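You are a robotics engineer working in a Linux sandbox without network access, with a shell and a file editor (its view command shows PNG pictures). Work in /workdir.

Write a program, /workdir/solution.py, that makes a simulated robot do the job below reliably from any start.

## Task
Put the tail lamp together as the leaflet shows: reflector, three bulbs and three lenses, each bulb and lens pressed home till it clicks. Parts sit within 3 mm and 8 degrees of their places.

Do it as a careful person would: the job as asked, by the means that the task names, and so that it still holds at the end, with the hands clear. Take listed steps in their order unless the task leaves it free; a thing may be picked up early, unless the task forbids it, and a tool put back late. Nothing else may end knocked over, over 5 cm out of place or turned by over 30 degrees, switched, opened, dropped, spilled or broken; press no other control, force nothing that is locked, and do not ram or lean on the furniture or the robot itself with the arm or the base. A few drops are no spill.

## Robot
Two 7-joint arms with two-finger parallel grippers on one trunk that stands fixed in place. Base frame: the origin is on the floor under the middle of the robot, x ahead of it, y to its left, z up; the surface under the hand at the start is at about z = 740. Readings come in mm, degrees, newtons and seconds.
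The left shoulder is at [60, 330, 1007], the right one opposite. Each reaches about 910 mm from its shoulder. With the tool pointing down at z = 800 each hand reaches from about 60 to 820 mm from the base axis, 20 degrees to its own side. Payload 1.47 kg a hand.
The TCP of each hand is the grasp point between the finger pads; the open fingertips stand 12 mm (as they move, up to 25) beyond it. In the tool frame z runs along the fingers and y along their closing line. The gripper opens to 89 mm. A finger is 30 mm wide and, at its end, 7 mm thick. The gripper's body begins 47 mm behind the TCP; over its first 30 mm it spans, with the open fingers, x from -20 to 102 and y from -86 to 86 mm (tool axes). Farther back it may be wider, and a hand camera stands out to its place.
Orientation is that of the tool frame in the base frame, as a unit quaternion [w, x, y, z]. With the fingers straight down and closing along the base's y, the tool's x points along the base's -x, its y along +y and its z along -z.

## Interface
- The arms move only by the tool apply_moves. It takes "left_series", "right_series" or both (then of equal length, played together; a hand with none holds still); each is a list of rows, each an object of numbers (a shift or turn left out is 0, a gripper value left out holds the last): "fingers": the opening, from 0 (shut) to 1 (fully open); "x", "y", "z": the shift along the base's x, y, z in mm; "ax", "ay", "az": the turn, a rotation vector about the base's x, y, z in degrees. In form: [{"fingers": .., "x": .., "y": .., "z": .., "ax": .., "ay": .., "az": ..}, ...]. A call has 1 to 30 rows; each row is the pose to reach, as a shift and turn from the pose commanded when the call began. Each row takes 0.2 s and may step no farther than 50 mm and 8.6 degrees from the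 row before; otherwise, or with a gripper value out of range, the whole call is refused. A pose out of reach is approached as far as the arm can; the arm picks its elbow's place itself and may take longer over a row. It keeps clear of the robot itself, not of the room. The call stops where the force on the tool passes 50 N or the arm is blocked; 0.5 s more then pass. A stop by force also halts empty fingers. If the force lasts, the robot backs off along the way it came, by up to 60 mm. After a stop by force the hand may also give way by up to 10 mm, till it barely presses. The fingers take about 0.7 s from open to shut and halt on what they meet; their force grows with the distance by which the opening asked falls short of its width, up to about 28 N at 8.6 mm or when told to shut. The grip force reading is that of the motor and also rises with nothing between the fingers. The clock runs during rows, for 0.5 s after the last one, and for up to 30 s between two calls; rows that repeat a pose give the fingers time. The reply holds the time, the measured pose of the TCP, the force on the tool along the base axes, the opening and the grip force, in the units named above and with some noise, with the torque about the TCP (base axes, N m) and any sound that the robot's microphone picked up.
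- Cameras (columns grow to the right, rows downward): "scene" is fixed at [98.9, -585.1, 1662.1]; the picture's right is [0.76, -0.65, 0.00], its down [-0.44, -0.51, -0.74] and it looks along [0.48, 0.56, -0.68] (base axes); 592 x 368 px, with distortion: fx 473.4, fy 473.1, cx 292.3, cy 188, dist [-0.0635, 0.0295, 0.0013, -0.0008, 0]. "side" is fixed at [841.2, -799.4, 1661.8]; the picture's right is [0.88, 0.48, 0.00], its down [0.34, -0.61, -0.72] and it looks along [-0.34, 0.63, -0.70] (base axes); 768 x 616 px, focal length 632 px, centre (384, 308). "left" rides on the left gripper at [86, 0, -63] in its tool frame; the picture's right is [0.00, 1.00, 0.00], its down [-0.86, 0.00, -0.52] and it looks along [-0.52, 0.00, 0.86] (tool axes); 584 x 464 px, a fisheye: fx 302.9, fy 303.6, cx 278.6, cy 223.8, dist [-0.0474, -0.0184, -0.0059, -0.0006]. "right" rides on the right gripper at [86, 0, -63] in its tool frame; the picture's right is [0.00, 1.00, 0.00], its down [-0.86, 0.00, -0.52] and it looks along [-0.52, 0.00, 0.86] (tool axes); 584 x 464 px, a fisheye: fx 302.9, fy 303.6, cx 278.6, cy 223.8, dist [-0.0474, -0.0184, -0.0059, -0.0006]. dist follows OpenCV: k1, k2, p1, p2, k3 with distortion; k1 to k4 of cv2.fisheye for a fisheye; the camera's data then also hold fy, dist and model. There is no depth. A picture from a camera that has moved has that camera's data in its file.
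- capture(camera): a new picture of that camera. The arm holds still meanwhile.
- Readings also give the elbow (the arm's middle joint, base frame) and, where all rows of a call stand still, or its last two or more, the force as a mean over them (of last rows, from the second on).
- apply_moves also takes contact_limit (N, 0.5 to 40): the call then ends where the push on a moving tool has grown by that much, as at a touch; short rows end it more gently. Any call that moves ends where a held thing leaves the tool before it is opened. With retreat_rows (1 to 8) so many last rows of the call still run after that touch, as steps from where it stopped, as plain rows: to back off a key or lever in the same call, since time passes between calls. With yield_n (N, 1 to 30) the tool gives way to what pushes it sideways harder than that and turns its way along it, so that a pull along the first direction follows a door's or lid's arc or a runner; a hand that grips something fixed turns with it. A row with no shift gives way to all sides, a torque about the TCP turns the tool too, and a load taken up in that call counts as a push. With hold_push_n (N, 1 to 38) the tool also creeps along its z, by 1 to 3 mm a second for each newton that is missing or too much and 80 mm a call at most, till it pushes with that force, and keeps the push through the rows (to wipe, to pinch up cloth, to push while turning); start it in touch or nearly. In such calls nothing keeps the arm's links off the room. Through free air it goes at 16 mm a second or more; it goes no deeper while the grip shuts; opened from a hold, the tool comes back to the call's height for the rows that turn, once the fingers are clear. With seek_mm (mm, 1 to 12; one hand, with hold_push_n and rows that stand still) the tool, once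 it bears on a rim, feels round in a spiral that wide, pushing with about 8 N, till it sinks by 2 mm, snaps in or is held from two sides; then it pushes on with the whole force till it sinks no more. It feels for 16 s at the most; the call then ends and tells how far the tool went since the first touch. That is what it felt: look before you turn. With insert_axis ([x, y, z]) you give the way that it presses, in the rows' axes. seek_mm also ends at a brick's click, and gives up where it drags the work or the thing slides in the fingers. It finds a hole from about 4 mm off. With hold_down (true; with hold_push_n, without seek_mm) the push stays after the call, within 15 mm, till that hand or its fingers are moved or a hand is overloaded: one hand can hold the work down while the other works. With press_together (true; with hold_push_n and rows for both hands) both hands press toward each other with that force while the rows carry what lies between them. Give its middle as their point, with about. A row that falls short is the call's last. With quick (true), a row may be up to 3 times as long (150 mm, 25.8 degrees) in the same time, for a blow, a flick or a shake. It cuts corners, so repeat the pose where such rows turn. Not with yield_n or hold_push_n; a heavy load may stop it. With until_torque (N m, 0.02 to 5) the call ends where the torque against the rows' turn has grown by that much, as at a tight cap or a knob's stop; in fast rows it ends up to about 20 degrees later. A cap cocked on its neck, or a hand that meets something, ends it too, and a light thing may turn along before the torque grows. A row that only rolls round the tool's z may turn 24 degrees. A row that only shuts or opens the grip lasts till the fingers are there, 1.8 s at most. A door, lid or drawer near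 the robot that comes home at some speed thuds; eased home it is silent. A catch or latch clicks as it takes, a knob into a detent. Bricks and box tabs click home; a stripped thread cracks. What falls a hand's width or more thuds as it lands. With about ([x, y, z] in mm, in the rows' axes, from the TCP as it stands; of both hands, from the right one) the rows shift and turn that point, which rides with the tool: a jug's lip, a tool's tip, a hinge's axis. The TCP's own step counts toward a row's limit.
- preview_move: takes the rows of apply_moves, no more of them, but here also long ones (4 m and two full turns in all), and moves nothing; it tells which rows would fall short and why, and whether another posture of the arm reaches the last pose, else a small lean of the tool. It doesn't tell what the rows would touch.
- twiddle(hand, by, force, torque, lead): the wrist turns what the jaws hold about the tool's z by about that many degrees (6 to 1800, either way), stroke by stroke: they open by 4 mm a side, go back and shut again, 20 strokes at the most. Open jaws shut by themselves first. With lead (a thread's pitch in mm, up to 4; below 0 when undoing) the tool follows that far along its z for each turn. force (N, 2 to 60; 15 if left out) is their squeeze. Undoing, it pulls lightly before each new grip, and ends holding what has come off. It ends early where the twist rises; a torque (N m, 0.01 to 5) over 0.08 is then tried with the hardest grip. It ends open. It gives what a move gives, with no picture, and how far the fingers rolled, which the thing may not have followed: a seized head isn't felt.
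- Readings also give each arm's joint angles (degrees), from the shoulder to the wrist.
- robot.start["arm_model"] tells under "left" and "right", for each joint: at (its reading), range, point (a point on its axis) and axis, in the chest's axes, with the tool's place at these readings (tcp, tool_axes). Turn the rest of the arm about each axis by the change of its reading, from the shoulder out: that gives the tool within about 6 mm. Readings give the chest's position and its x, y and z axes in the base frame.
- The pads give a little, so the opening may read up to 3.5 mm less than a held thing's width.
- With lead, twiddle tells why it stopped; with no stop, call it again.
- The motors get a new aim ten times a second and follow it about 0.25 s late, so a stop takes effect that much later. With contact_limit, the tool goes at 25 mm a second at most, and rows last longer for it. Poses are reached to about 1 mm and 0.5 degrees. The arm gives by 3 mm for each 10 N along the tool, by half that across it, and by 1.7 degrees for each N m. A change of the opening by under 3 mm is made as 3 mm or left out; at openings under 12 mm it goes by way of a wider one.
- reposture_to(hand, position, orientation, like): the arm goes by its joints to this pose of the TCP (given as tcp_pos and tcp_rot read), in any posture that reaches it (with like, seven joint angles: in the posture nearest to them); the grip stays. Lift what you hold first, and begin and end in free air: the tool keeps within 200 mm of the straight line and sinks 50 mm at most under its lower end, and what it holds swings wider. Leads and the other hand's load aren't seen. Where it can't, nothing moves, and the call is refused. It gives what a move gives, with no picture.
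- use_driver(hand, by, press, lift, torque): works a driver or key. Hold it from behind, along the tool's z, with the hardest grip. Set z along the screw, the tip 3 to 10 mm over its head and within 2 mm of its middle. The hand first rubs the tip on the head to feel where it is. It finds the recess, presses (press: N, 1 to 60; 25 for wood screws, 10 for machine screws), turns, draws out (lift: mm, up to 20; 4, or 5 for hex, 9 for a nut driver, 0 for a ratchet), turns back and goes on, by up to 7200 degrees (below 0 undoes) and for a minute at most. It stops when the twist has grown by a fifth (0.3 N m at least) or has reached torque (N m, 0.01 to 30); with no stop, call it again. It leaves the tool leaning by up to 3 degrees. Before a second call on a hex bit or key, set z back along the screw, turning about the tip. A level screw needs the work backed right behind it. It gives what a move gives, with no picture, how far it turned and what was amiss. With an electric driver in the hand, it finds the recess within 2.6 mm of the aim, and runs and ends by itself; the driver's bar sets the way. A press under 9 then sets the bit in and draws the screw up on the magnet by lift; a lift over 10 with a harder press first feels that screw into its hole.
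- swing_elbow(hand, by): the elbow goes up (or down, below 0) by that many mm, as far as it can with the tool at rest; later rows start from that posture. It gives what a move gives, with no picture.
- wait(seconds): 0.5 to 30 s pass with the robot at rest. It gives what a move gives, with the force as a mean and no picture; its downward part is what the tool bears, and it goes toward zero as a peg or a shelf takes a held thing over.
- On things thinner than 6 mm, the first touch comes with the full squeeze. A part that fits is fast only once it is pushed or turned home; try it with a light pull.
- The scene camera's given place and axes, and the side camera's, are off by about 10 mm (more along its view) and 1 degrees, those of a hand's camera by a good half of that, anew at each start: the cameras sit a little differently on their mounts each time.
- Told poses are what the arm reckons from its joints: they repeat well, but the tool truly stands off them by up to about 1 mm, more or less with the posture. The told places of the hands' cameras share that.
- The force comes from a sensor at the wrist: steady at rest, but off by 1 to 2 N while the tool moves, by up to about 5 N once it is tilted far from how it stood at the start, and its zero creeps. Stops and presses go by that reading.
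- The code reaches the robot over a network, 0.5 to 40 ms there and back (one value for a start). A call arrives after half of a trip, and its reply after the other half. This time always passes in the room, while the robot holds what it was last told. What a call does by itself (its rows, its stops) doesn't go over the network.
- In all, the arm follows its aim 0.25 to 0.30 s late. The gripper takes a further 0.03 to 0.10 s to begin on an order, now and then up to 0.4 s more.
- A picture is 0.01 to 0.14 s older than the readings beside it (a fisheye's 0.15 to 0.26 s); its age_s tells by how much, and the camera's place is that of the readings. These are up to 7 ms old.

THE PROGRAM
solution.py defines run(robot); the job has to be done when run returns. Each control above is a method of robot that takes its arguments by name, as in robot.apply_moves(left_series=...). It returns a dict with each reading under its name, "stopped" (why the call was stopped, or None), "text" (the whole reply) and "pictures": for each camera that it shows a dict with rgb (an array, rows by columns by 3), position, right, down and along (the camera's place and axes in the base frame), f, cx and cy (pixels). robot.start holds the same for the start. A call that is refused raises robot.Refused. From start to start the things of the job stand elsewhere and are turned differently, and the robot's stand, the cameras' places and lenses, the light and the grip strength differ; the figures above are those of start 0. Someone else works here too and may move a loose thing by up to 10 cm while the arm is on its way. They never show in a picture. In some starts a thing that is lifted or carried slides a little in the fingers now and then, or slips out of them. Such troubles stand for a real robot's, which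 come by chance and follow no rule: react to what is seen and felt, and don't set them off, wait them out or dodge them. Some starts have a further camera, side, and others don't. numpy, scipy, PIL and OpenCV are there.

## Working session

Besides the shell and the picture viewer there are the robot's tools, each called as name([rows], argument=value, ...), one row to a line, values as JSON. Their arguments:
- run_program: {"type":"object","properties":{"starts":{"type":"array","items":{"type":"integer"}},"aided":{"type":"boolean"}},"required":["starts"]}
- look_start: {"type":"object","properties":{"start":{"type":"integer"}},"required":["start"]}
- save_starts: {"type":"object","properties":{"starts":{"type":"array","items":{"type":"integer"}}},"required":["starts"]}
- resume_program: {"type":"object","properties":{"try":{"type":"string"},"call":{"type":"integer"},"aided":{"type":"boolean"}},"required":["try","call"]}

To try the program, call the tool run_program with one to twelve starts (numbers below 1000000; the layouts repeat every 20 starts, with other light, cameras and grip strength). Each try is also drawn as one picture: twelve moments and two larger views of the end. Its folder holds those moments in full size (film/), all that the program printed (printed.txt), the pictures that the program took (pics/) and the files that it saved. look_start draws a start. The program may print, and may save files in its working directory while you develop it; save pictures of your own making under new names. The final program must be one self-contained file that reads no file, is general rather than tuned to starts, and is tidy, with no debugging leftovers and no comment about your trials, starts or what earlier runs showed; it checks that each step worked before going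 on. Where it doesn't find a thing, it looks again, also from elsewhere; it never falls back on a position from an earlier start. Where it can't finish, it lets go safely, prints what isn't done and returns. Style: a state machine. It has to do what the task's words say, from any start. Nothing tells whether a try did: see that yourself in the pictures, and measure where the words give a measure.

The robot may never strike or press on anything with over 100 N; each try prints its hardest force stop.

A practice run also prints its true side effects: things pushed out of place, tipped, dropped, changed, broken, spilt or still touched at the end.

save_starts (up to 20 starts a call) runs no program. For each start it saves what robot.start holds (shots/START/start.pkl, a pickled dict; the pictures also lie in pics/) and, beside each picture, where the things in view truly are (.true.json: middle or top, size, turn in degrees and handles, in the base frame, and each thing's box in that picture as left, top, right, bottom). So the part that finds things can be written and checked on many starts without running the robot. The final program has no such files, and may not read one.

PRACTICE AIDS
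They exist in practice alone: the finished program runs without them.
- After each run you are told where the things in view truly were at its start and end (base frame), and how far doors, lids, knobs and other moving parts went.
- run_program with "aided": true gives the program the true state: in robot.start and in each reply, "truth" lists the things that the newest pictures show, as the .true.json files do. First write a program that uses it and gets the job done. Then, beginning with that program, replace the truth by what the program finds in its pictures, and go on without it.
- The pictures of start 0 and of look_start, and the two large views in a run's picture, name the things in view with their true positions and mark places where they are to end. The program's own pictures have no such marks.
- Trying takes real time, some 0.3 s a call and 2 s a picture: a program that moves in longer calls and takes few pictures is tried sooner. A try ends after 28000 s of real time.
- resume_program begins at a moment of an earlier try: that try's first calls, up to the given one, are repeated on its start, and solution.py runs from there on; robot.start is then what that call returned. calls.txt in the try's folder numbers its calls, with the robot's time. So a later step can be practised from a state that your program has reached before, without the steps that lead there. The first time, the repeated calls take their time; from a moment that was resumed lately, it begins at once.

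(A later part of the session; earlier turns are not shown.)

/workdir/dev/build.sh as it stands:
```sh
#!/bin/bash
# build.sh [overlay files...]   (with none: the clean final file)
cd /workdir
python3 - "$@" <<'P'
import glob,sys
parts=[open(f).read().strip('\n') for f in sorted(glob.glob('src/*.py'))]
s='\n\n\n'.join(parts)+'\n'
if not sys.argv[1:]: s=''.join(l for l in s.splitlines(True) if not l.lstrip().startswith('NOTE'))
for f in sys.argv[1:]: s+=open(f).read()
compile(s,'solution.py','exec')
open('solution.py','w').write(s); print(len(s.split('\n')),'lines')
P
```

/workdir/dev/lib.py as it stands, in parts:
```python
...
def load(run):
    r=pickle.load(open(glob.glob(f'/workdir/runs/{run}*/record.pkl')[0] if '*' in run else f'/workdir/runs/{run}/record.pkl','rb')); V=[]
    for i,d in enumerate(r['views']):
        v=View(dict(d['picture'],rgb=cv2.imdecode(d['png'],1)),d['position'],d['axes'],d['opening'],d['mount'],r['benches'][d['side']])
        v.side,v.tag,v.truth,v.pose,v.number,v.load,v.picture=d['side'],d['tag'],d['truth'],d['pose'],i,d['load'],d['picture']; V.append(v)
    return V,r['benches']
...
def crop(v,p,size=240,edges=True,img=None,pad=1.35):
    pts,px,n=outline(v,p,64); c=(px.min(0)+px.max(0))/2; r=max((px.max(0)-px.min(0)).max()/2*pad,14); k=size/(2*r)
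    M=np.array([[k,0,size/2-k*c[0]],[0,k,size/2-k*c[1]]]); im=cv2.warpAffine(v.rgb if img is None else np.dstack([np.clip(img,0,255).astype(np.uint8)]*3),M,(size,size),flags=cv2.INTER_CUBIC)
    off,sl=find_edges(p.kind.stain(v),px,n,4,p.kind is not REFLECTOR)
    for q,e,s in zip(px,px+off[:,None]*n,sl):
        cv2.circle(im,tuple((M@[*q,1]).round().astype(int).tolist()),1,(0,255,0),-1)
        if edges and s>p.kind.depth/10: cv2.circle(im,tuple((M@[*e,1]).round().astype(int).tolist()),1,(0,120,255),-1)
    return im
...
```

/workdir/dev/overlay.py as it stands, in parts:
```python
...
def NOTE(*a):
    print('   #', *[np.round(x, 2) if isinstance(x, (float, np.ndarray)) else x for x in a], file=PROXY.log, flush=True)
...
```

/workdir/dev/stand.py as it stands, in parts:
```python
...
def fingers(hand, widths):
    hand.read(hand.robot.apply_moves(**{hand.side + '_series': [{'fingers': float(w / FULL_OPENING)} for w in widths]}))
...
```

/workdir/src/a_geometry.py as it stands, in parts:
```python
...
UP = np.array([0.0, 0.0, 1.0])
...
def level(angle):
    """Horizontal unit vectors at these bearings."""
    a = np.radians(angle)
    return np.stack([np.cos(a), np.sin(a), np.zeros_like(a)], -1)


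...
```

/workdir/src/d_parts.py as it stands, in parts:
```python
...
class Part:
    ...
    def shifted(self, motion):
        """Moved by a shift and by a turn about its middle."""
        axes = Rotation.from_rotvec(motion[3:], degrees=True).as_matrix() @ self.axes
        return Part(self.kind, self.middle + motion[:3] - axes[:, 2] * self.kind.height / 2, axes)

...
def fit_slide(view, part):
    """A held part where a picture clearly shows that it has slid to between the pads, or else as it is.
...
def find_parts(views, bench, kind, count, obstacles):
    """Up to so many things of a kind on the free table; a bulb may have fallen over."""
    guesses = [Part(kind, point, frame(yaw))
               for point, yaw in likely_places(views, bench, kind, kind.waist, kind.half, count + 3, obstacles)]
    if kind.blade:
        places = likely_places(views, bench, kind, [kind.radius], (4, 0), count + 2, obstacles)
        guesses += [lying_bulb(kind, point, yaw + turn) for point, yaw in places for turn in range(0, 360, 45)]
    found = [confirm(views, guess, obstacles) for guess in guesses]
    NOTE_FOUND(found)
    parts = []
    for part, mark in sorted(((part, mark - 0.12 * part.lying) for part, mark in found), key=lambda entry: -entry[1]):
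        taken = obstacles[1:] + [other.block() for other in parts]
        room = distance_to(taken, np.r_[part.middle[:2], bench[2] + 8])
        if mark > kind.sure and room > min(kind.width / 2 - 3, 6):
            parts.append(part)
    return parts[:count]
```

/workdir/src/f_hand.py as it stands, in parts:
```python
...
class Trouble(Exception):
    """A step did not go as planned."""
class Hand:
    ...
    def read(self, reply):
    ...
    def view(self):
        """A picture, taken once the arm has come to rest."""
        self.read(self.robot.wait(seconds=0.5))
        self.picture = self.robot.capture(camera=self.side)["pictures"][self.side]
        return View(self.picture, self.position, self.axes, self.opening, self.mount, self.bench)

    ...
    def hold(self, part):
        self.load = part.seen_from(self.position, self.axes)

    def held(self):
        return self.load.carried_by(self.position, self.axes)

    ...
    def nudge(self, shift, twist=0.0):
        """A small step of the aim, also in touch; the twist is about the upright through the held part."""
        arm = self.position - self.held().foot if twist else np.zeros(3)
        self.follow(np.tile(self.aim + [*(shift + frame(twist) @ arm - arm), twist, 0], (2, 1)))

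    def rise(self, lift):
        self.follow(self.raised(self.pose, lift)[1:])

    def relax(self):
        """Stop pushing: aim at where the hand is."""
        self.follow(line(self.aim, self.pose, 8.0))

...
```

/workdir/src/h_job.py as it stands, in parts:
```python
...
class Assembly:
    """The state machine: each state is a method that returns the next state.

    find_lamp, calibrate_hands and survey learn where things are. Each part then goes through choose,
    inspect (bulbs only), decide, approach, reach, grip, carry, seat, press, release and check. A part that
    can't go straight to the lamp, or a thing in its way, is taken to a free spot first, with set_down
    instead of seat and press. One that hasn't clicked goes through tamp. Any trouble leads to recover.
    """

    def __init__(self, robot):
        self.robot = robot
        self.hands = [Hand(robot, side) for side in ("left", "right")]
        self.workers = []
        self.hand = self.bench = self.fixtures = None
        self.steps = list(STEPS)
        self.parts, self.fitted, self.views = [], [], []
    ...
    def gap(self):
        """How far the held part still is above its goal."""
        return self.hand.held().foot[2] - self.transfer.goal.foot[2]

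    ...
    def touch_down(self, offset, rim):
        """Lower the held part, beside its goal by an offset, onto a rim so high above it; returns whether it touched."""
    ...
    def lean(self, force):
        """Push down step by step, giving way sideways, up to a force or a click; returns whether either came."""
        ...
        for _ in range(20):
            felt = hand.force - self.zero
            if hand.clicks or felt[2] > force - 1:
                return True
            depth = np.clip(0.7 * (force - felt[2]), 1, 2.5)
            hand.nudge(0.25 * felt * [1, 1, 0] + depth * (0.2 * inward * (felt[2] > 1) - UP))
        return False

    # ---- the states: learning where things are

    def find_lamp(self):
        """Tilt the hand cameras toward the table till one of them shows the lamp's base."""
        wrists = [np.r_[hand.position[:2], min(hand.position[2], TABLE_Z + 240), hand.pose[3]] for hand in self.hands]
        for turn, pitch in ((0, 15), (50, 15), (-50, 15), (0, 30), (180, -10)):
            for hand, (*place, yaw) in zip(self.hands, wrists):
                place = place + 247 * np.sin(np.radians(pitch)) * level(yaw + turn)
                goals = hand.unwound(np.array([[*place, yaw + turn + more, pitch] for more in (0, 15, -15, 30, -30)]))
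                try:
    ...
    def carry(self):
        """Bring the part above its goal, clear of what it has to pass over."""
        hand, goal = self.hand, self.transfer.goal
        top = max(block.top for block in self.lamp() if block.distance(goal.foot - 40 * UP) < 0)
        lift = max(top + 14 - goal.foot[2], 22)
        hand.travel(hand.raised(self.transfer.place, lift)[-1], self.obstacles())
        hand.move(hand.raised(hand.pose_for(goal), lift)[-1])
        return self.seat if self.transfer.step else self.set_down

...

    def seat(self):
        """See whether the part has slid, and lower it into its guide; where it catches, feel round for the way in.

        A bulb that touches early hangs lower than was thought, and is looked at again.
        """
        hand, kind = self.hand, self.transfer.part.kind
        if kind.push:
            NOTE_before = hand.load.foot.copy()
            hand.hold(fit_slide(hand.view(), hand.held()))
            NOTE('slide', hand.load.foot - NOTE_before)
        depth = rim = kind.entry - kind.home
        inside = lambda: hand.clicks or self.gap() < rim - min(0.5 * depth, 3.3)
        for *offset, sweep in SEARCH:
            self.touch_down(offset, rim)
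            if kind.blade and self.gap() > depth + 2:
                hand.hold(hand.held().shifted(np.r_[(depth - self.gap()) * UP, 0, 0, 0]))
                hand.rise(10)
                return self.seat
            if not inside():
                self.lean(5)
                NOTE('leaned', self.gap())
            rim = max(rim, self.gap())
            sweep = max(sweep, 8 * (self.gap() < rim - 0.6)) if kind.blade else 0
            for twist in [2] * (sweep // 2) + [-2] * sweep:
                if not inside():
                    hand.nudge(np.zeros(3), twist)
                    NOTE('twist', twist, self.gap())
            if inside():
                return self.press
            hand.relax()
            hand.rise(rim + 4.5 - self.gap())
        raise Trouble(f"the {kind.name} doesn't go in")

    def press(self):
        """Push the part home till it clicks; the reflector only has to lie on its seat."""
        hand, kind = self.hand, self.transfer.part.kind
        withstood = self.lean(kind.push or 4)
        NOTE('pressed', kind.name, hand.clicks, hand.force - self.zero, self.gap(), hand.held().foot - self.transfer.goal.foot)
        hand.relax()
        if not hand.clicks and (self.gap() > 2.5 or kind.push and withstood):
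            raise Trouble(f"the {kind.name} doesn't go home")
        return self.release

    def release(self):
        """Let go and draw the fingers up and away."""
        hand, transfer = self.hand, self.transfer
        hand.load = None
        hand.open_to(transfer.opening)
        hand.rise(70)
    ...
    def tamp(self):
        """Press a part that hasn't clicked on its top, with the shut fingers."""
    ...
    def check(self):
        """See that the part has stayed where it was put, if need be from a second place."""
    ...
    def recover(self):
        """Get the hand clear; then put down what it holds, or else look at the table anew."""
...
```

```bash
cd /workdir && cp solution.py backup/clean_046.py && cp -r src backup/src_046 && grep capture runs/046_start172/calls.txt | awk '{printf "%s@%s ", $1,$2}'; echo; ls runs/046_start172/pics | grep png | sed 's/.png//' | tr '\n' ' '
```

```text
3@8.0 6@11.3 9@14.5 12@18.1 16@23.3 19@26.1 22@29.1 25@32.8 28@35.6 31@38.3 35@44.9 38@48.1 41@50.8 44@54.9 47@58.2 50@61.0 53@68.6 56@73.8 59@78.0 63@87.8 66@93.0 69@97.2 73@123.8 78@128.4 81@131.3 96@150.3 101@159.8 106@166.5 111@176.0 116@181.9 122@194.5 125@200.1 128@204.8 131@211.7 134@216.8 137@221.2 141@231.1 144@235.8 147@241.0 151@260.4 156@265.5 161@271.2 166@279.9 170@287.7 175@292.1 178@295.4 185@303.4 201@322.6 206@333.7 211@339.5 216@345.2 221@350.1 225@356.6 230@361.2 233@364.5 240@371.8 270@407.6 273@416.1 278@425.6 281@429.7 284@435.0 288@444.2 291@449.2 294@453.0 297@459.9 300@464.3 303@469.1 307@482.6 312@487.6 317@492.9 322@498.0 326@504.3 331@509.5 334@512.8 341@521.0 357@540.4 362@551.7 367@557.2 372@562.7 377@567.7 381@576.0 386@580.6 389@583.6 403@599.8 408@608.4 413@614.1 418@621.2 423@629.6 428@639.1 433@644.7 436@647.8 445@660.3 461@679.9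 465@688.0 470@692.2 473@696.0 480@704.7 497@726.2 501@736.9 506@741.1 509@744.9 516@752.9 533@774.0 537@781.8 542@786.1 545@790.0 552@798.0 568@818.5 
000_left 000_right 000_scene 000_side 004_left 007_right 011_left 014_right 019_right 023_right 026_right 030_right 033_right 037_right 042_left 045_left 049_left 053_left 056_left 060_left 064_left 068_left 072_left 077_right 081_right 085_right 090_left 096_left 099_left 116_left 122_right 128_right 134_right 139_right 147_left 150_left 154_left 157_left 161_left 164_left 169_right 172_right 175_right 180_right 185_right 190_right 196_right 201_right 206_right 209_right 217_right 234_right 239_left 245_left 250_left 255_left 260_left 265_left 268_left 275_left 307_left 310_left 316_left 319_left 322_left 327_right 330_right 333_right 336_right 339_right 343_right 347_right 352_right 358_right 363_right 367_right 372_right 375_right 383_right 399_right 405_left 410_left 415_left 420_left 424_left 430_left 433_left 447_left 452_left 458_left 463_left 468_left 473_right 479_right 482_right 492_right 509_right 513_left 518_left 521_left 528_left 546_left 550_left 555_left 558_left 565_left 583_left 587_right 592_right 595_right 603_right 619_right 
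```

View /workdir/runs/046_start172/film.png

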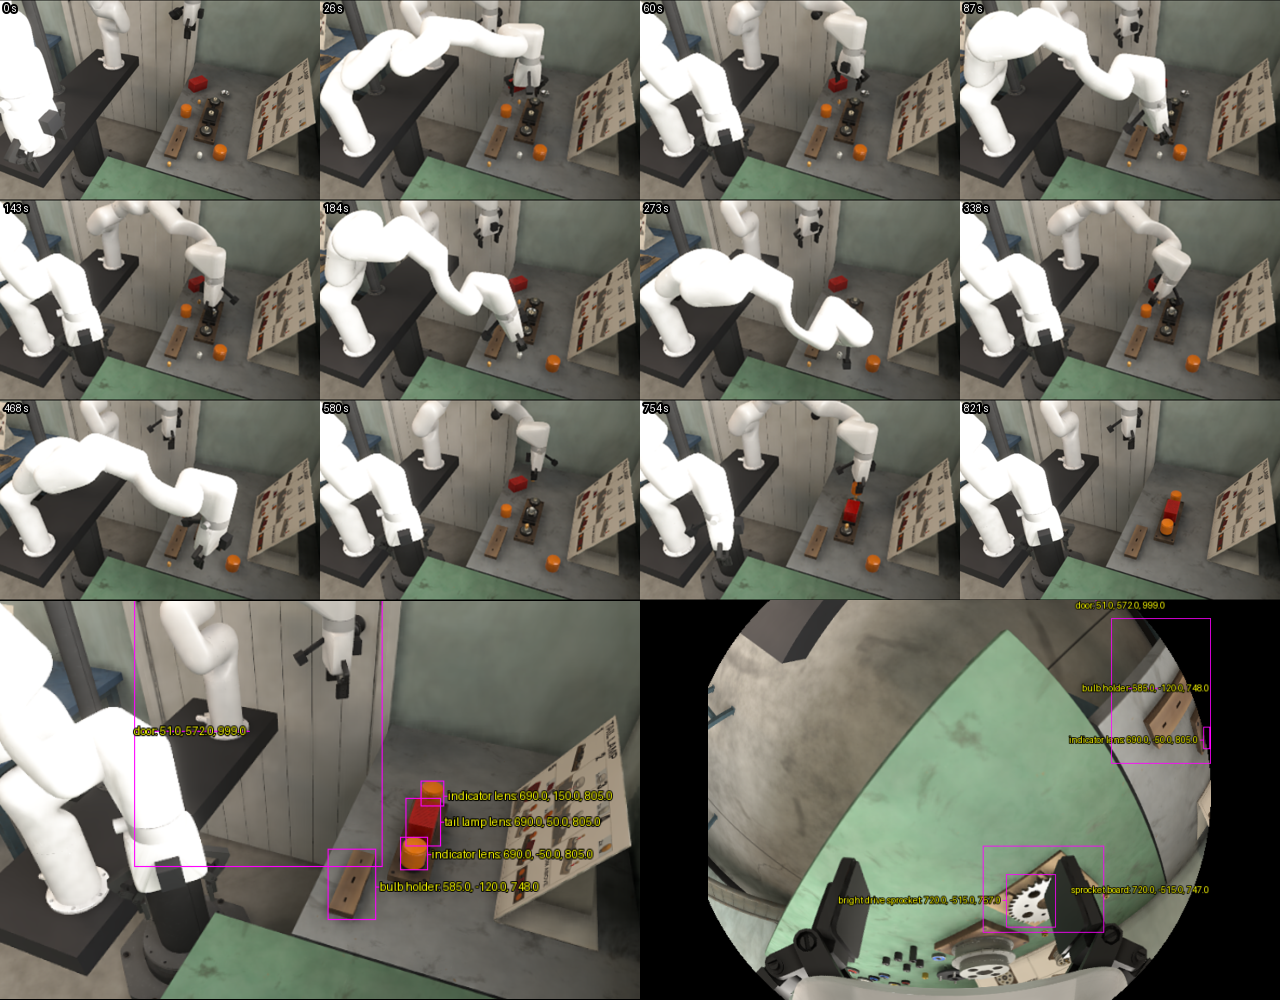

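```bash
cd /workdir && python3 - <<'P'
from PIL import Image, ImageDraw
names=['268_left','275_left','307_left','410_left','433_left','447_left']
o=Image.new('RGB',(3*500,2*400))
for i,n in enumerate(names):
    m=Image.open(f'runs/046_start172/pics/{n}.png').crop((154,140,404,340)).resize((500,400),Image.BICUBIC); ImageDraw.Draw(m).text((5,5),n,fill='yellow'); o.paste(m,((i%3)*500,(i//3)*400))
o.save('/tmp/b172.png')
P
sed -n 238,272p runs/046_start172/calls.txt | awk '{printf "%s %s %s | ", $1,$2,$4} END{print ""}'
```

```text
238 370.7 apply_moves | 239 371.7 wait | 240 371.8 capture | 241 372.8 apply_moves | 242 374.2 apply_moves | 243 376.2 apply_moves | 244 377.3 apply_moves | 245 378.5 apply_moves | 246 379.7 apply_moves | 247 380.8 apply_moves | 248 382.0 apply_moves | 249 383.2 apply_moves | 250 384.3 apply_moves | 251 385.5 apply_moves | 252 386.6 apply_moves | 253 387.8 apply_moves | 254 389.2 apply_moves | 255 390.5 apply_moves | 256 391.8 reposture_to | 257 392.9 apply_moves | 258 393.9 apply_moves | 259 394.9 apply_moves | 260 396.6 apply_moves | 261 398.4 apply_moves | 262 399.5 apply_moves | 263 400.4 apply_moves | 264 401.6 apply_moves | 265 402.9 apply_moves | 266 403.9 apply_moves | 267 405.5 apply_moves | 268 406.6 apply_moves | 269 407.6 wait | 270 407.6 capture | 271 415.1 reposture_to | 272 416.1 wait | 
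```

View /tmp/b172.png

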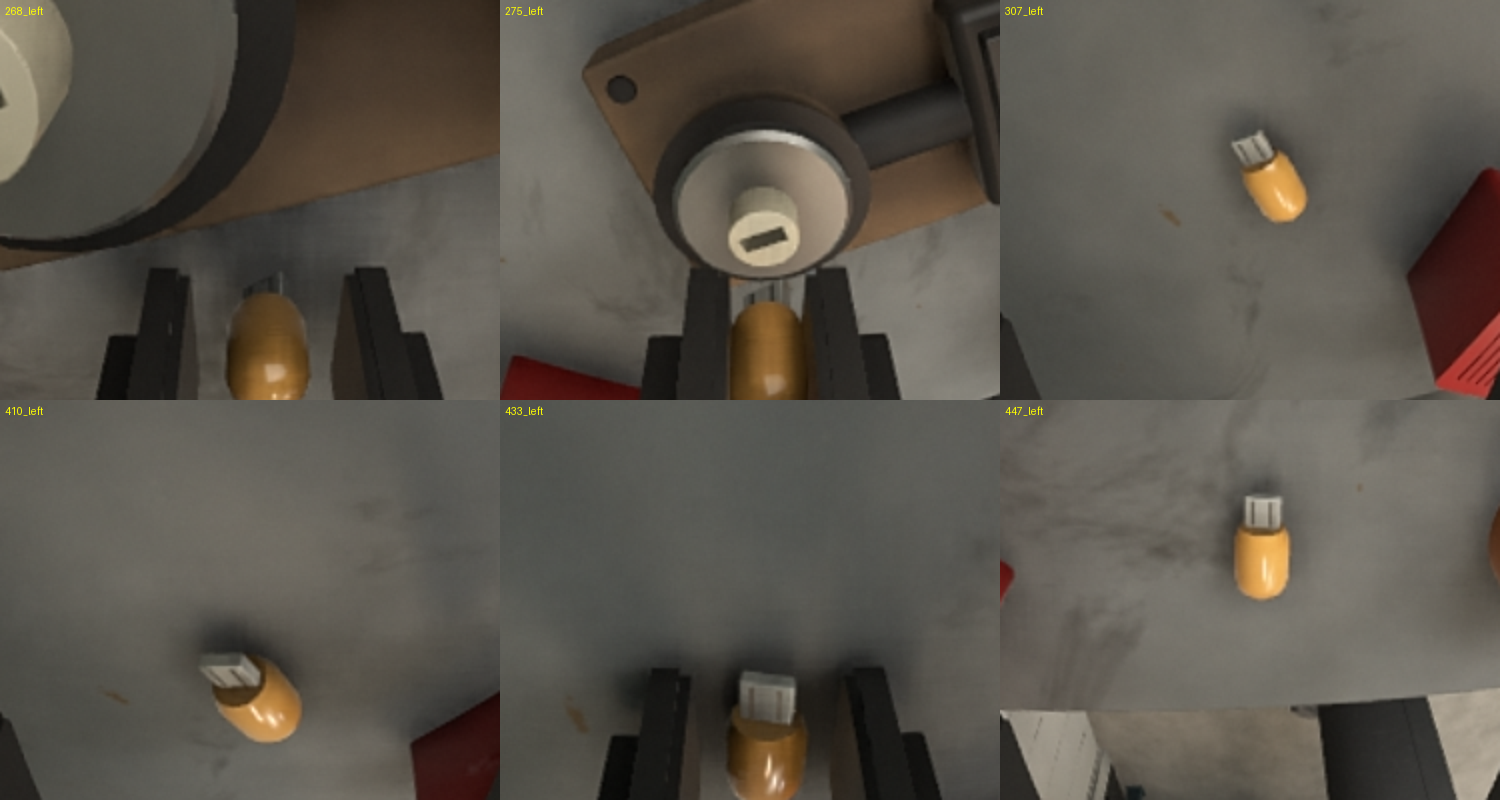

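```bash
cd /workdir && cat > solution.py <<'P'
import numpy as np
def show(r):
    print({k: r[k] for k in ('clock','left_tcp_pos','left_tcp_rot','left_force','left_moment','left_width') if k in r}, r.get('heard'))
    print([t for t in r.get('truth') or [] if t['name']=='indicator bulb' and t['centre'][1]>0])
def run(robot):
    show(robot.start)
    show({**robot.wait(seconds=0.5), 'truth': robot.capture(camera='left').get('truth')})
P
```

```text
(no output)
```

resume_program(try="046_start172", call=253, aided=true)

```text
start 172: the program ran to its end; ended at 389 s after 2 calls; force stops 0; side effects: tl bulb1 is still touched; picture: runs/047_start172/film.png
truly, at the start (base frame, mm): reflector bowl middle [724.0, 262.0, 748.0], turned -11.0 degrees; stop lamp bulb middle [692.0, -170.0, 758.0], turned 32.0 degrees; tail lamp lens middle [580.0, 276.0, 765.0], turned -130.0 degrees; indicator bulb middle [594.0, -247.0, 755.0], turned -79.0 degrees; indicator bulb middle [618.0, 144.0, 755.0], turned 107.0 degrees; indicator lens middle [576.0, 56.0, 765.0], turned -101.0 degrees; indicator lens middle [763.0, -131.0, 765.0], turned 55.0 degrees
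truly, at the end (base frame, mm): reflector bowl middle [691.0, 49.0, 794.0], turned -3.0 degrees; stop lamp bulb middle [690.0, 50.0, 806.0], turned 90.0 degrees; tail lamp lens middle [580.0, 276.0, 765.0], turned -130.0 degrees; indicator bulb middle [594.0, -247.0, 755.0], turned -79.0 degrees; indicator bulb middle [690.0, 150.0, 810.0], turned 99.0 degrees; indicator lens middle [576.0, 56.0, 765.0], turned -101.0 degrees; indicator lens middle [818.0, -167.0, 765.0], turned 55.0 degrees; lamp leaflet middle [971.0, 90.0, 873.0], turned -92.0 degrees; bulb holder middle [585.0, -120.0, 748.0], turned -90.0 degrees; bright drive sprocket middle [720.0, -515.0, 757.0], turned -90.0 degrees; sprocket board middle [720.0, -515.0, 747.0], turned -90.0 degrees
truly, parts that move: door turns from 0 (shut) to 100 (open) degrees: 0 at the start, 0 to 0 on the way, 0 at the end
{'clock': 387.8, 'left_tcp_pos': [688.7, 149.8, 827.5], 'left_tcp_rot': [0.001, 0.981, -0.194, 0.015], 'left_force': [-0.7, -0.2, 24.5], 'left_moment': [0.02, 0.0, -0.12], 'left_width': 14.7} None
[{'name': 'indicator bulb', 'centre': [690.0, 150.0, 810.0], 'size': [15.0, 15.0, 31.0], 'yaw': 100.0, 'tilt': 2, 'foot_top_z': [794.0, 826.0]}]
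{'clock': 388.8, 'left_tcp_pos': [688.7, 149.8, 827.3], 'left_tcp_rot': [0.001, 0.981, -0.194, 0.015], 'left_force': [-0.5, -0.3, 24.3], 'left_moment': [0.02, -0.01, -0.12], 'left_width': 14.7} None
[{'name': 'indicator bulb', 'centre': [690.0, 150.0, 810.0], 'size': [15.0, 15.0, 31.0], 'yaw': 99.0, 'tilt': 2, 'foot_top_z': [794.0, 826.0]}]
```

resume_program(try="046_start172", call=240, aided=true)

```text
start 172: the program ran to its end; ended at 373 s after 2 calls; force stops 0; side effects: tl bulb1 is still touched; picture: runs/048_start172/film.png
truly, at the start (base frame, mm): reflector bowl middle [724.0, 262.0, 748.0], turned -11.0 degrees; stop lamp bulb middle [692.0, -170.0, 758.0], turned 32.0 degrees; tail lamp lens middle [580.0, 276.0, 765.0], turned -130.0 degrees; indicator bulb middle [594.0, -247.0, 755.0], turned -79.0 degrees; indicator bulb middle [618.0, 144.0, 755.0], turned 107.0 degrees; indicator lens middle [576.0, 56.0, 765.0], turned -101.0 degrees; indicator lens middle [763.0, -131.0, 765.0], turned 55.0 degrees
truly, at the end (base frame, mm): reflector bowl middle [691.0, 49.0, 794.0], turned -3.0 degrees; stop lamp bulb middle [690.0, 50.0, 806.0], turned 90.0 degrees; tail lamp lens middle [580.0, 276.0, 765.0], turned -130.0 degrees; indicator bulb middle [594.0, -247.0, 755.0], turned -79.0 degrees; indicator bulb middle [690.0, 150.0, 828.0], turned 102.0 degrees; indicator lens middle [576.0, 56.0, 765.0], turned -101.0 degrees; indicator lens middle [818.0, -167.0, 765.0], turned 55.0 degrees; lamp leaflet middle [971.0, 90.0, 873.0], turned -92.0 degrees; bulb holder middle [585.0, -120.0, 748.0], turned -90.0 degrees; bright drive sprocket middle [720.0, -515.0, 757.0], turned -90.0 degrees; sprocket board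 middle [720.0, -515.0, 747.0], turned -90.0 degrees
truly, parts that move: door turns from 0 (shut) to 100 (open) degrees: 0 at the start, 0 to 0 on the way, 0 at the end
{'clock': 371.8, 'left_tcp_pos': [689.6, 149.8, 845.9], 'left_tcp_rot': [0.0, 0.981, -0.192, 0.0], 'left_force': [-0.1, 0.0, 0.3], 'left_moment': [0.01, -0.02, -0.01], 'left_width': 14.3} None
[{'name': 'indicator bulb', 'centre': [690.0, 150.0, 828.0], 'size': [15.0, 15.0, 31.0], 'yaw': 102.0, 'tilt': 1, 'foot_top_z': [813.0, 844.0]}]
{'clock': 372.8, 'left_tcp_pos': [689.6, 149.8, 845.9], 'left_tcp_rot': [0.0, 0.981, -0.192, 0.0], 'left_force': [-0.1, 0.1, 0.3], 'left_moment': [-0.01, 0.0, -0.01], 'left_width': 14.3} None
[{'name': 'indicator bulb', 'centre': [690.0, 150.0, 828.0], 'size': [15.0, 15.0, 31.0], 'yaw': 102.0, 'tilt': 1, 'foot_top_z': [813.0, 844.0]}]
```

```bash
cd /workdir && cp backup/clean_046.py solution.py && wc -l solution.py
```

```text
1706 solution.py
```

```bash
cd /workdir && python3 - <<'P'
s=open('src/h_job.py').read()
old='''            sweep = max(sweep, 8 * (self.gap() < rim - 0.6)) if kind.blade else 0
            for twist in [2] * (sweep // 2) + [-2] * sweep:
                if not inside():
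                    hand.nudge(np.zeros(3), twist)
                    NOTE('twist', twist, self.gap())
            if inside():
'''
new='''            if kind.blade:
                self.wiggle(max(sweep, 8 * (self.gap() < rim - 0.6)), inside)
            if inside():
'''
assert old in s; s=s.replace(old,new)
old='''    # ---- the states: learning where things are
'''
new='''    def wiggle(self, sweep, done):
        """Turn the held bulb, in touch, by up to so many degrees either way, till it has sunk far enough."""
        for twist in [2] * (sweep // 2) + [-2] * sweep:
            if not done():
                self.hand.nudge(np.zeros(3), twist)
                NOTE('twist', twist, self.gap())

'''+old
assert old in s; s=s.replace(old,new)
old='''        """Push the part home till it clicks; the reflector only has to lie on its seat."""
        hand, kind = self.hand, self.transfer.part.kind
        withstood = self.lean(kind.push or 4)
'''
new='''        """Push the part home till it clicks; the reflector only has to lie on its seat.

        A bulb that jams in the mouth of its slot is eased, turned a little and pushed once more.
        """
        hand, kind = self.hand, self.transfer.part.kind
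        withstood = self.lean(kind.push or 4)
        if kind.blade and withstood and not hand.clicks:
            jam = self.gap()
            NOTE('jammed', jam)
            hand.relax()
            self.lean(5)
            self.wiggle(20, lambda: self.gap() < jam - 1.5)
            withstood = self.lean(kind.push)
'''
assert old in s; s=s.replace(old,new)
open('src/h_job.py','w').write(s)
P
cat > dev/jam.py <<'P'


_grip = Assembly.grip
import random
ERRS = [(4, 12), (4, -12), (3, 16), (5, -18), (4.5, 22), (3.5, -10), (5, 10), (4, -22), (2.5, 12)]
def _staged(self):
    state = _grip(self)
    hand = self.hand
    if hand.load.kind.blade and self.transfer.step and not self.setbacks:
        dz, turn = random.Random(int(abs(hand.position[0]) * 10)).choice(ERRS)
        hand.hold(hand.held().shifted(np.r_[0, 0, -dz, 0, 0, turn]))
        NOTE('STAGED', dz, turn)
    return state
Assembly.grip = _staged
_choose = Assembly.choose
Assembly.choose = lambda self: None if len(self.steps) <= 3 else _choose(self)
P
dev/build.sh dev/overlay.py dev/jam.py
```

```text
1830 lines
```

run_program(starts=[172,173,174,176], aided=true)

```text
start 172: the program ran to its end; ended at 1958 s after 1123 calls; force stops 0; side effects: none; picture: runs/049_start172/film.png
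truly, at the start (base frame, mm): reflector bowl middle [724.0, 262.0, 748.0], turned -11.0 degrees; stop lamp bulb middle [692.0, -170.0, 758.0], turned 32.0 degrees; tail lamp lens middle [580.0, 276.0, 765.0], turned -130.0 degrees; indicator bulb middle [594.0, -247.0, 755.0], turned -79.0 degrees; indicator bulb middle [618.0, 144.0, 755.0], turned 107.0 degrees; indicator lens middle [576.0, 56.0, 765.0], turned -101.0 degrees; indicator lens middle [763.0, -131.0, 765.0], turned 55.0 degrees
truly, at the end (base frame, mm): reflector bowl middle [690.0, 49.0, 794.0], turned 14.0 degrees; stop lamp bulb middle [690.0, 50.0, 806.0], turned -89.0 degrees; tail lamp lens middle [580.0, 276.0, 765.0], turned -130.0 degrees; indicator bulb middle [690.0, -50.0, 803.0], turned -87.0 degrees; indicator bulb middle [690.0, 150.0, 803.0], turned 93.0 degrees; indicator lens middle [578.0, 55.0, 765.0], turned -102.0 degrees; indicator lens middle [763.0, -131.0, 765.0], turned 55.0 degrees; lamp leaflet middle [971.0, 90.0, 873.0], turned -92.0 degrees; bulb holder middle [585.0, -120.0, 748.0], turned -90.0 degrees; bright drive sprocket middle [720.0, -515.0, 757.0], turned -90.0 degrees; sprocket board middle [720.0, -515.0, 747.0], turned -90.0 degrees
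truly, parts that move: door turns from 0 (shut) to 100 (open) degrees: 0 at the start, 0 to 0 on the way, 0 at the end
The reflector lies on its seat.
press: the stop bulb doesn't go home
check: the stop bulb hasn't stayed where it was put
check: the stop bulb hasn't stayed where it was put
reach: the fingers met something at the stop bulb
reach: the fingers met something at the stop bulb
The stop bulb has clicked home.
press: the indicator bulb doesn't go home
check: the indicator bulb hasn't stayed where it was put
The indicator bulb has clicked home.
check: the indicator bulb hasn't stayed where it was put
check: the indicator bulb hasn't stayed where it was put
The indicator bulb has clicked home.
Not done: the tail lens isn't fitted.
Not done: the indicator lens isn't fitted.
Not done: the indicator lens isn't fitted.
calls 1121 views 207 real 2089

start 173: the program ran to its end; ended at 744 s after 494 calls; force stops 0; side effects: none; picture: runs/049_start173/film.png
truly, at the start (base frame, mm): reflector bowl middle [410.0, 648.0, 748.0], turned 112.0 degrees; stop lamp bulb middle [562.0, 527.0, 758.0], turned -38.0 degrees; tail lamp lens middle [374.0, 450.0, 765.0], turned 121.0 degrees; indicator bulb middle [450.0, 358.0, 755.0], turned -89.0 degrees; indicator bulb middle [656.0, 167.0, 755.0], turned -135.0 degrees; indicator lens middle [655.0, 459.0, 765.0], turned -42.0 degrees; indicator lens middle [751.0, 293.0, 765.0], turned 27.0 degrees; bulb holder middle [569.0, 258.0, 748.0], turned -45.0 degrees; lamp leaflet middle [734.0, 596.0, 873.0], turned -47.0 degrees
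truly, at the end (base frame, mm): reflector bowl middle [523.0, 452.0, 794.0], turned 113.0 degrees; stop lamp bulb middle [523.0, 453.0, 806.0], turned 136.0 degrees; tail lamp lens middle [374.0, 450.0, 765.0], turned 121.0 degrees; indicator bulb middle [452.0, 523.0, 803.0], turned 134.0 degrees; indicator bulb middle [594.0, 382.0, 803.0], turned 137.0 degrees; indicator lens middle [655.0, 459.0, 765.0], turned -42.0 degrees; indicator lens middle [751.0, 293.0, 765.0], turned 27.0 degrees; lamp leaflet middle [734.0, 596.0, 873.0], turned -47.0 degrees; bulb holder middle [569.0, 258.0, 748.0], turned -45.0 degrees
The reflector lies on its seat.
inspect: the stop bulb is no longer where it was
The stop bulb has clicked home.
press: the indicator bulb doesn't go home
The indicator bulb has clicked home.
inspect: the indicator bulb is no longer where it was
The indicator bulb has clicked home.
Not done: the tail lens isn't fitted.
Not done: the indicator lens isn't fitted.
Not done: the indicator lens isn't fitted.
calls 494 views 89 real 763

start 174: the program ran to its end; ended at 759 s after 518 calls; force stops 0; side effects: none; picture: runs/049_start174/film.png
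truly, at the start (base frame, mm): reflector bowl middle [608.0, 41.0, 748.0], turned -115.0 degrees; stop lamp bulb middle [603.0, 272.0, 758.0], turned 70.0 degrees; tail lamp lens middle [585.0, 140.0, 765.0], turned 139.0 degrees; indicator bulb middle [700.0, -232.0, 755.0], turned -89.0 degrees; indicator bulb middle [665.0, -158.0, 755.0], turned 93.0 degrees; indicator lens middle [759.0, -154.0, 765.0], turned -112.0 degrees; indicator lens middle [780.0, 48.0, 765.0], turned 157.0 degrees; bulb holder middle [585.0, -120.0, 748.0], turned -90.0 degrees
truly, at the end (base frame, mm): reflector bowl middle [689.0, 50.0, 794.0], turned -120.0 degrees; stop lamp bulb middle [690.0, 50.0, 806.0], turned 92.0 degrees; tail lamp lens middle [585.0, 140.0, 765.0], turned 139.0 degrees; indicator bulb middle [690.0, 150.0, 803.0], turned -89.0 degrees; indicator bulb middle [690.0, -50.0, 803.0], turned 90.0 degrees; indicator lens middle [759.0, -154.0, 765.0], turned -112.0 degrees; indicator lens middle [780.0, 48.0, 765.0], turned 157.0 degrees; bulb holder middle [585.0, -120.0, 748.0], turned -90.0 degrees; lamp leaflet middle [965.0, 26.0, 873.0], turned -102.0 degrees; door middle [51.0, 572.0, 999.0], turned to 0.0 degrees (shut 0.0, open 100.0)
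truly, parts that move: door turns from 0 (shut) to 100 (open) degrees: 0 at the start, 0 to 0 on the way, 0 at the end
reach: the reflector is no longer where it was
The reflector lies on its seat.
The stop bulb has clicked home.
press: the indicator bulb doesn't go home
check: the indicator bulb hasn't stayed where it was put
The indicator bulb has clicked home.
The indicator bulb has clicked home.
Not done: the tail lens isn't fitted.
Not done: the indicator lens isn't fitted.
Not done: the indicator lens isn't fitted.
calls 518 views 88 real 763

start 176: the program ran to its end; ended at 799 s after 574 calls; force stops 0; side effects: none; picture: runs/049_start176/film.png
truly, at the start (base frame, mm): reflector bowl middle [588.0, 250.0, 748.0], turned -56.0 degrees; stop lamp bulb middle [662.0, -117.0, 758.0], turned 7.0 degrees; tail lamp lens middle [693.0, 282.0, 765.0], turned 51.0 degrees; indicator bulb middle [587.0, 95.0, 755.0], turned -99.0 degrees; indicator bulb middle [711.0, -99.0, 755.0], turned -33.0 degrees; indicator lens middle [726.0, -156.0, 765.0], turned 71.0 degrees; indicator lens middle [762.0, 34.0, 765.0], turned 75.0 degrees
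truly, at the end (base frame, mm): reflector bowl middle [690.0, 49.0, 794.0], turned -56.0 degrees; stop lamp bulb middle [690.0, 50.0, 806.0], turned 88.0 degrees; tail lamp lens middle [693.0, 282.0, 765.0], turned 51.0 degrees; indicator bulb middle [690.0, 150.0, 803.0], turned -93.0 degrees; indicator bulb middle [690.0, -50.0, 803.0], turned 93.0 degrees; indicator lens middle [726.0, -156.0, 765.0], turned 71.0 degrees; indicator lens middle [762.0, 34.0, 765.0], turned 75.0 degrees; bulb holder middle [585.0, -120.0, 748.0], turned -90.0 degrees; lamp leaflet middle [951.0, 153.0, 873.0], turned -77.0 degrees; bright drive sprocket middle [720.0, -515.0, 757.0], turned -90.0 degrees; sprocket board middle [720.0, -515.0, 747.0], turned -90.0 degrees
truly, parts that move: door turns from 0 (shut) to 100 (open) degrees: 0 at the start, 0 to 0 on the way, 0 at the end
The reflector lies on its seat.
The stop bulb has clicked home.
press: the indicator bulb doesn't go home
The indicator bulb has clicked home.
press: the indicator bulb doesn't go home
check: the indicator bulb hasn't stayed where it was put
The indicator bulb has clicked home.
Not done: the tail lens isn't fitted.
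Not done: the indicator lens isn't fitted.
Not done: the indicator lens isn't fitted.
calls 574 views 86 real 777
```

```bash
cd /workdir && for s in 172 173 174 176; do echo "== $s"; awk '/STAGED/{printf "\n"} /^ *# (STAGED|slide|touch|jammed|pressed|tamped)/{s=$0; sub(/^ *# /,"",s); gsub(/  +/," ",s); if($2=="touch"){sub(/\] [-0-9.]+ \[.*/,"] "$5,s)}; printf " | %s",s} /# twist/{printf "."} /^>> recover/{printf " RECOVER"}' runs/049_start$s/log.txt | tail -n +2 | cut -c1-700; echo; done
```

```text
== 172
 | STAGED 5 10 | slide [-2.5 0. -0.68] | touch [-0.3, 0] 3.91 | jammed 3.71.............................. | pressed stop bulb 0 [ 0.1 -0.3 24.1] 3.45 [2.88 1.66 3.45] RECOVER | touch (0, 0) -3.42 [ 0.23 0.29 -3.42] RECOVER | touch (0, 0) -0.06 [ 0.5 -0.15 -0.06] | touch (0, 0) -0.15 [ 0.18 0.01 -0.15] RECOVER | touch (0, 0) -0.11 [ 0.07 -0.31 -0.11] RECOVER RECOVER | slide [ 0. 0. -0.] | touch [-0.3, 0] 8.14.......... | pressed stop bulb 1 [ 2.1 -0.4 16. ] 0.15 [-0.69 -0.19 0.15]
 | STAGED 4 -22 | slide [-4.54 0. -0. ] | touch [-0.3, 0] 5.5 | jammed 5.2.............................. | pressed indicator bulb 0 [-1.4 0.4 23.6] 4.93 [ 2.83 -0.43 4.93] RECOVER | touch (0, 0) -3.0 [ 0.63 -0.09 -3. ] RECOVER | slide [ 0. -0. 0.] | touch [-0.3, 0] 1.1 | pressed indicator bulb 1 [-0.8 -0.3 17.1] -0.09 [ 0.71 -0.18 -0.09] | touch (0, 0) -1.92 [ 0.07 -0.41 -1.92] | touch (0, 0) 0.25 [-0.11 -0.06 0.25] RECOVER | touch (0, 0) -0.01 [ 0.01 -0.23 -0.01] | touch (0, 0) 0.03 [0.58 0.38 0.03] RECOVER | slide [0. 0. 0.] | touch [-0.3, 0] 7.55 | pressed indicator bulb 1 [ 0.3 0.3 13.7] 0.27 [ 0.63 -0.33 0.27]

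== 173
 | STAGED 3 16 | slide [-3.16 -0. 0. ] | touch [-0.3, 0] 5.5 | jammed -1.53.............................. | pressed indicator bulb 0 [-0.3 -2.1 24.7] -5.84 [ 8.86 -9.09 -5.84] RECOVER | touch (0, 0) -3.11 [ 0.25 0.18 -3.11] | slide [ 0. -0. -0.] | touch [-0.3, 0] 6.8 | pressed indicator bulb 1 [-1.6 -0.7 17.6] -0.09 [-0.21 -0.55 -0.09] RECOVER | slide [-0. -0. 0.] | touch [-0.3, 0] 4.24 | pressed indicator bulb 1 [-0.7 0.1 18. ] -1.75 [-0.6 0.82 -1.75]

== 174
 | STAGED 4 -12 | slide [ 0. -0. 0.] | touch [-0.3, 0] 4.7 | jammed 4.34......................... | pressed stop bulb 1 [ 0.3 -0.7 14.4] -4.42 [ 0.67 -0.85 -4.42]
 | STAGED 3.5 -10 | slide [-3.07 -0. -0.25] | touch [-0.3, 0] 5.4 | jammed 5.13.............................. | pressed indicator bulb 0 [-0.8 -0.2 23.2] 4.88 [0.48 1.88 4.88] RECOVER | touch (0, 0) -2.36 [ 0. -0.14 -2.36] RECOVER | slide [ 0. -0. -0.] | touch [-0.3, 0] 2.6 | pressed indicator bulb 1 [-2. -1.2 16.6] 1.21 [-0.53 -0.19 1.21] | touch (0, 0) 1.33 [0.08 0.23 1.33] | slide [ 0. 0. -0.] | touch [-0.3, 0] 5.85 | pressed indicator bulb 1 [ 0.1 -0.3 13.6] -0.15 [ 1.12 0.19 -0.15]

== 176
 | STAGED 4.5 22 | slide [ 0. -0. 0.] | touch [-0.3, 0] 4.6 | jammed 4.43.......... | pressed stop bulb 1 [-0.3 -0.2 15.3] -4.76 [ 0.31 0.11 -4.76]
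 | STAGED 5 -18 | slide [-4.69 0. -0. ] | touch [-0.3, 0] 3.9 | jammed 3.95.............................. | pressed indicator bulb 0 [-2.1 0.4 23.3] 3.78 [1.84 0.58 3.78] RECOVER | touch (0, 0) -2.89 [-0.42 -0.01 -2.89] | slide [-0. -0. 0.] | touch [-0.3, 0] 1.3 | pressed indicator bulb 1 [-1.8 0.4 16.3] -0.1 [-0.04 -0.38 -0.1 ]
 | STAGED 5 10 | slide [-3.23 0. 0. ] | touch [-0.3, 0] 3.8 | jammed 3.46.............................. | pressed indicator bulb 0 [-1.3 -0.7 24.5] 3.15 [1.85 1.06 3.15] RECOVER | touch (0, 0) -3.23 [-0.1 0.13 -3.23] RECOVER | touch (0, 0) -0.13 [ 0.16 -0.2 -0.13] | slide [-0. 0. 0.] | touch [-0.3, 0] 0.56 | pressed indicator bulb 1 [-0.8 0.5 15.2] -0.52 [-0. -0.1 -0.52]
```

```bash
cd /workdir && cp backup/src_046/h_job.py src/h_job.py && python3 - <<'P'
s=open('src/h_job.py').read()
def rep(old,new):
    global s
    assert s.count(old)==1, old
    s=s.replace(old,new)
rep("""    inspect (bulbs only), decide, approach, reach, grip, carry, seat, press, release and check. A part that
    can't go straight to the lamp, or a thing in its way, is taken to a free spot first, with set_down
    instead of seat and press. One that hasn't clicked goes through tamp. Any trouble leads to recover.
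""","""    inspect (bulbs only), decide, approach, reach, grip, carry, gauge, seat, press, release and check. A part
    that can't go straight to the lamp, or a thing in its way, is taken to a free spot first, with set_down
    instead of gauge, seat and press. One that hasn't clicked goes through tamp. Any trouble leads to recover.
""")
rep("return self.seat if self.transfer.step else self.set_down","return self.gauge if self.transfer.step else self.set_down")
rep('''    def seat(self):
        """See whether the part has slid, and lower it into its guide; where it catches, feel round for the way in.

        A bulb that touches early hangs lower than was thought, and is looked at again.
        """
        hand, kind = self.hand, self.transfer.part.kind
        if kind.push:
            NOTE_before = hand.load.foot.copy()
            hand.hold(fit_slide(hand.view(), hand.held()))
            NOTE('slide', hand.load.foot - NOTE_before)
        depth''','''    def gauge(self):
        """See whether the part has slid in the fingers.

        How low a bulb hangs doesn't show in a picture, so that is felt on its socket, beside the slot.
        """
        hand, kind = self.hand, self.transfer.part.kind
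        gripped, depth = hand.load, kind.entry - kind.home
        if kind.push:
            hand.hold(fit_slide(hand.view(), hand.held()))
            NOTE('slide', hand.load.foot - gripped.foot)
        if kind.blade:
            self.touch_down(4 * level(hand.pose[3] + 90 - self.bench[3])[:2], depth)
            higher = depth - 0.5 - self.gap()
            NOTE('gauged', higher)
            if higher > 7:
                raise Trouble(f"the {kind.name} misses its socket")
            hand.rise(10)
            if abs(higher) > 1.5:
                hand.load = gripped
                hand.hold(fit_slide(hand.view(), hand.held().shifted(np.r_[higher * UP, 0, 0, 0])))
                NOTE('slide', hand.load.foot - gripped.foot)
        return self.seat

    def seat(self):
        """Lower the part into its guide; where it catches, feel round for the way in."""
        hand, kind = self.hand, self.transfer.part.kind
        depth''')
rep('''            if kind.blade and self.gap() > depth + 2:
                hand.hold(hand.held().shifted(np.r_[(depth - self.gap()) * UP, 0, 0, 0]))
                hand.rise(10)
                return self.seat
''','')
open('src/h_job.py','w').write(s)
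P
cat > dev/jam.py <<'P'


_grip = Assembly.grip
import random
ERRS = [(4, 0, 12), (4, 2, -12), (3, -3, 8), (5, 0, -18), (-4, 0, 10), (-3, 3, -8), (-5, -2, 0), (0, 5, 12), (3, 3, 0), (-3, -3, 14)]
def _staged(self):
    state = _grip(self)
    hand = self.hand
    if hand.load.kind.blade and self.transfer.step and not self.setbacks:
        dz, dx, turn = random.Random(int(abs(hand.position[0]) * 10)).choice(ERRS)
        hand.hold(hand.held().shifted(np.r_[-dx * level(hand.pose[3]) - dz * UP, 0, 0, turn]))
        NOTE('STAGED', dz, dx, turn)
    return state
Assembly.grip = _staged
_choose = Assembly.choose
Assembly.choose = lambda self: None if len(self.steps) <= 3 or self.robot.n > 450 else _choose(self)
P
cat > dev/jamlog.sh <<'P'
#!/bin/bash
for d in /workdir/runs/$1_start*; do echo "== $d"; awk '/^>> gauge/{printf "\n"} /^ *# (STAGED|slide|gauged|touch|pressed|tamped)/{s=$0; sub(/^ *# /,"",s); gsub(/  +/," ",s); if($2=="touch"){sub(/ \[[^]]*\]$/,"",s); sub(/\[.*\] /,"",s)}; if($2=="STAGED"){st=s; next}; printf "%s | %s",st,s; st=""} /# twist/{printf "."} /^>> recover/{printf " RECOVER"}' $d/log.txt | grep gauged | cut -c1-${2:-330}; done
P
chmod +x dev/jamlog.sh; dev/build.sh dev/overlay.py dev/jam.py
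```

```text
1828 lines
```

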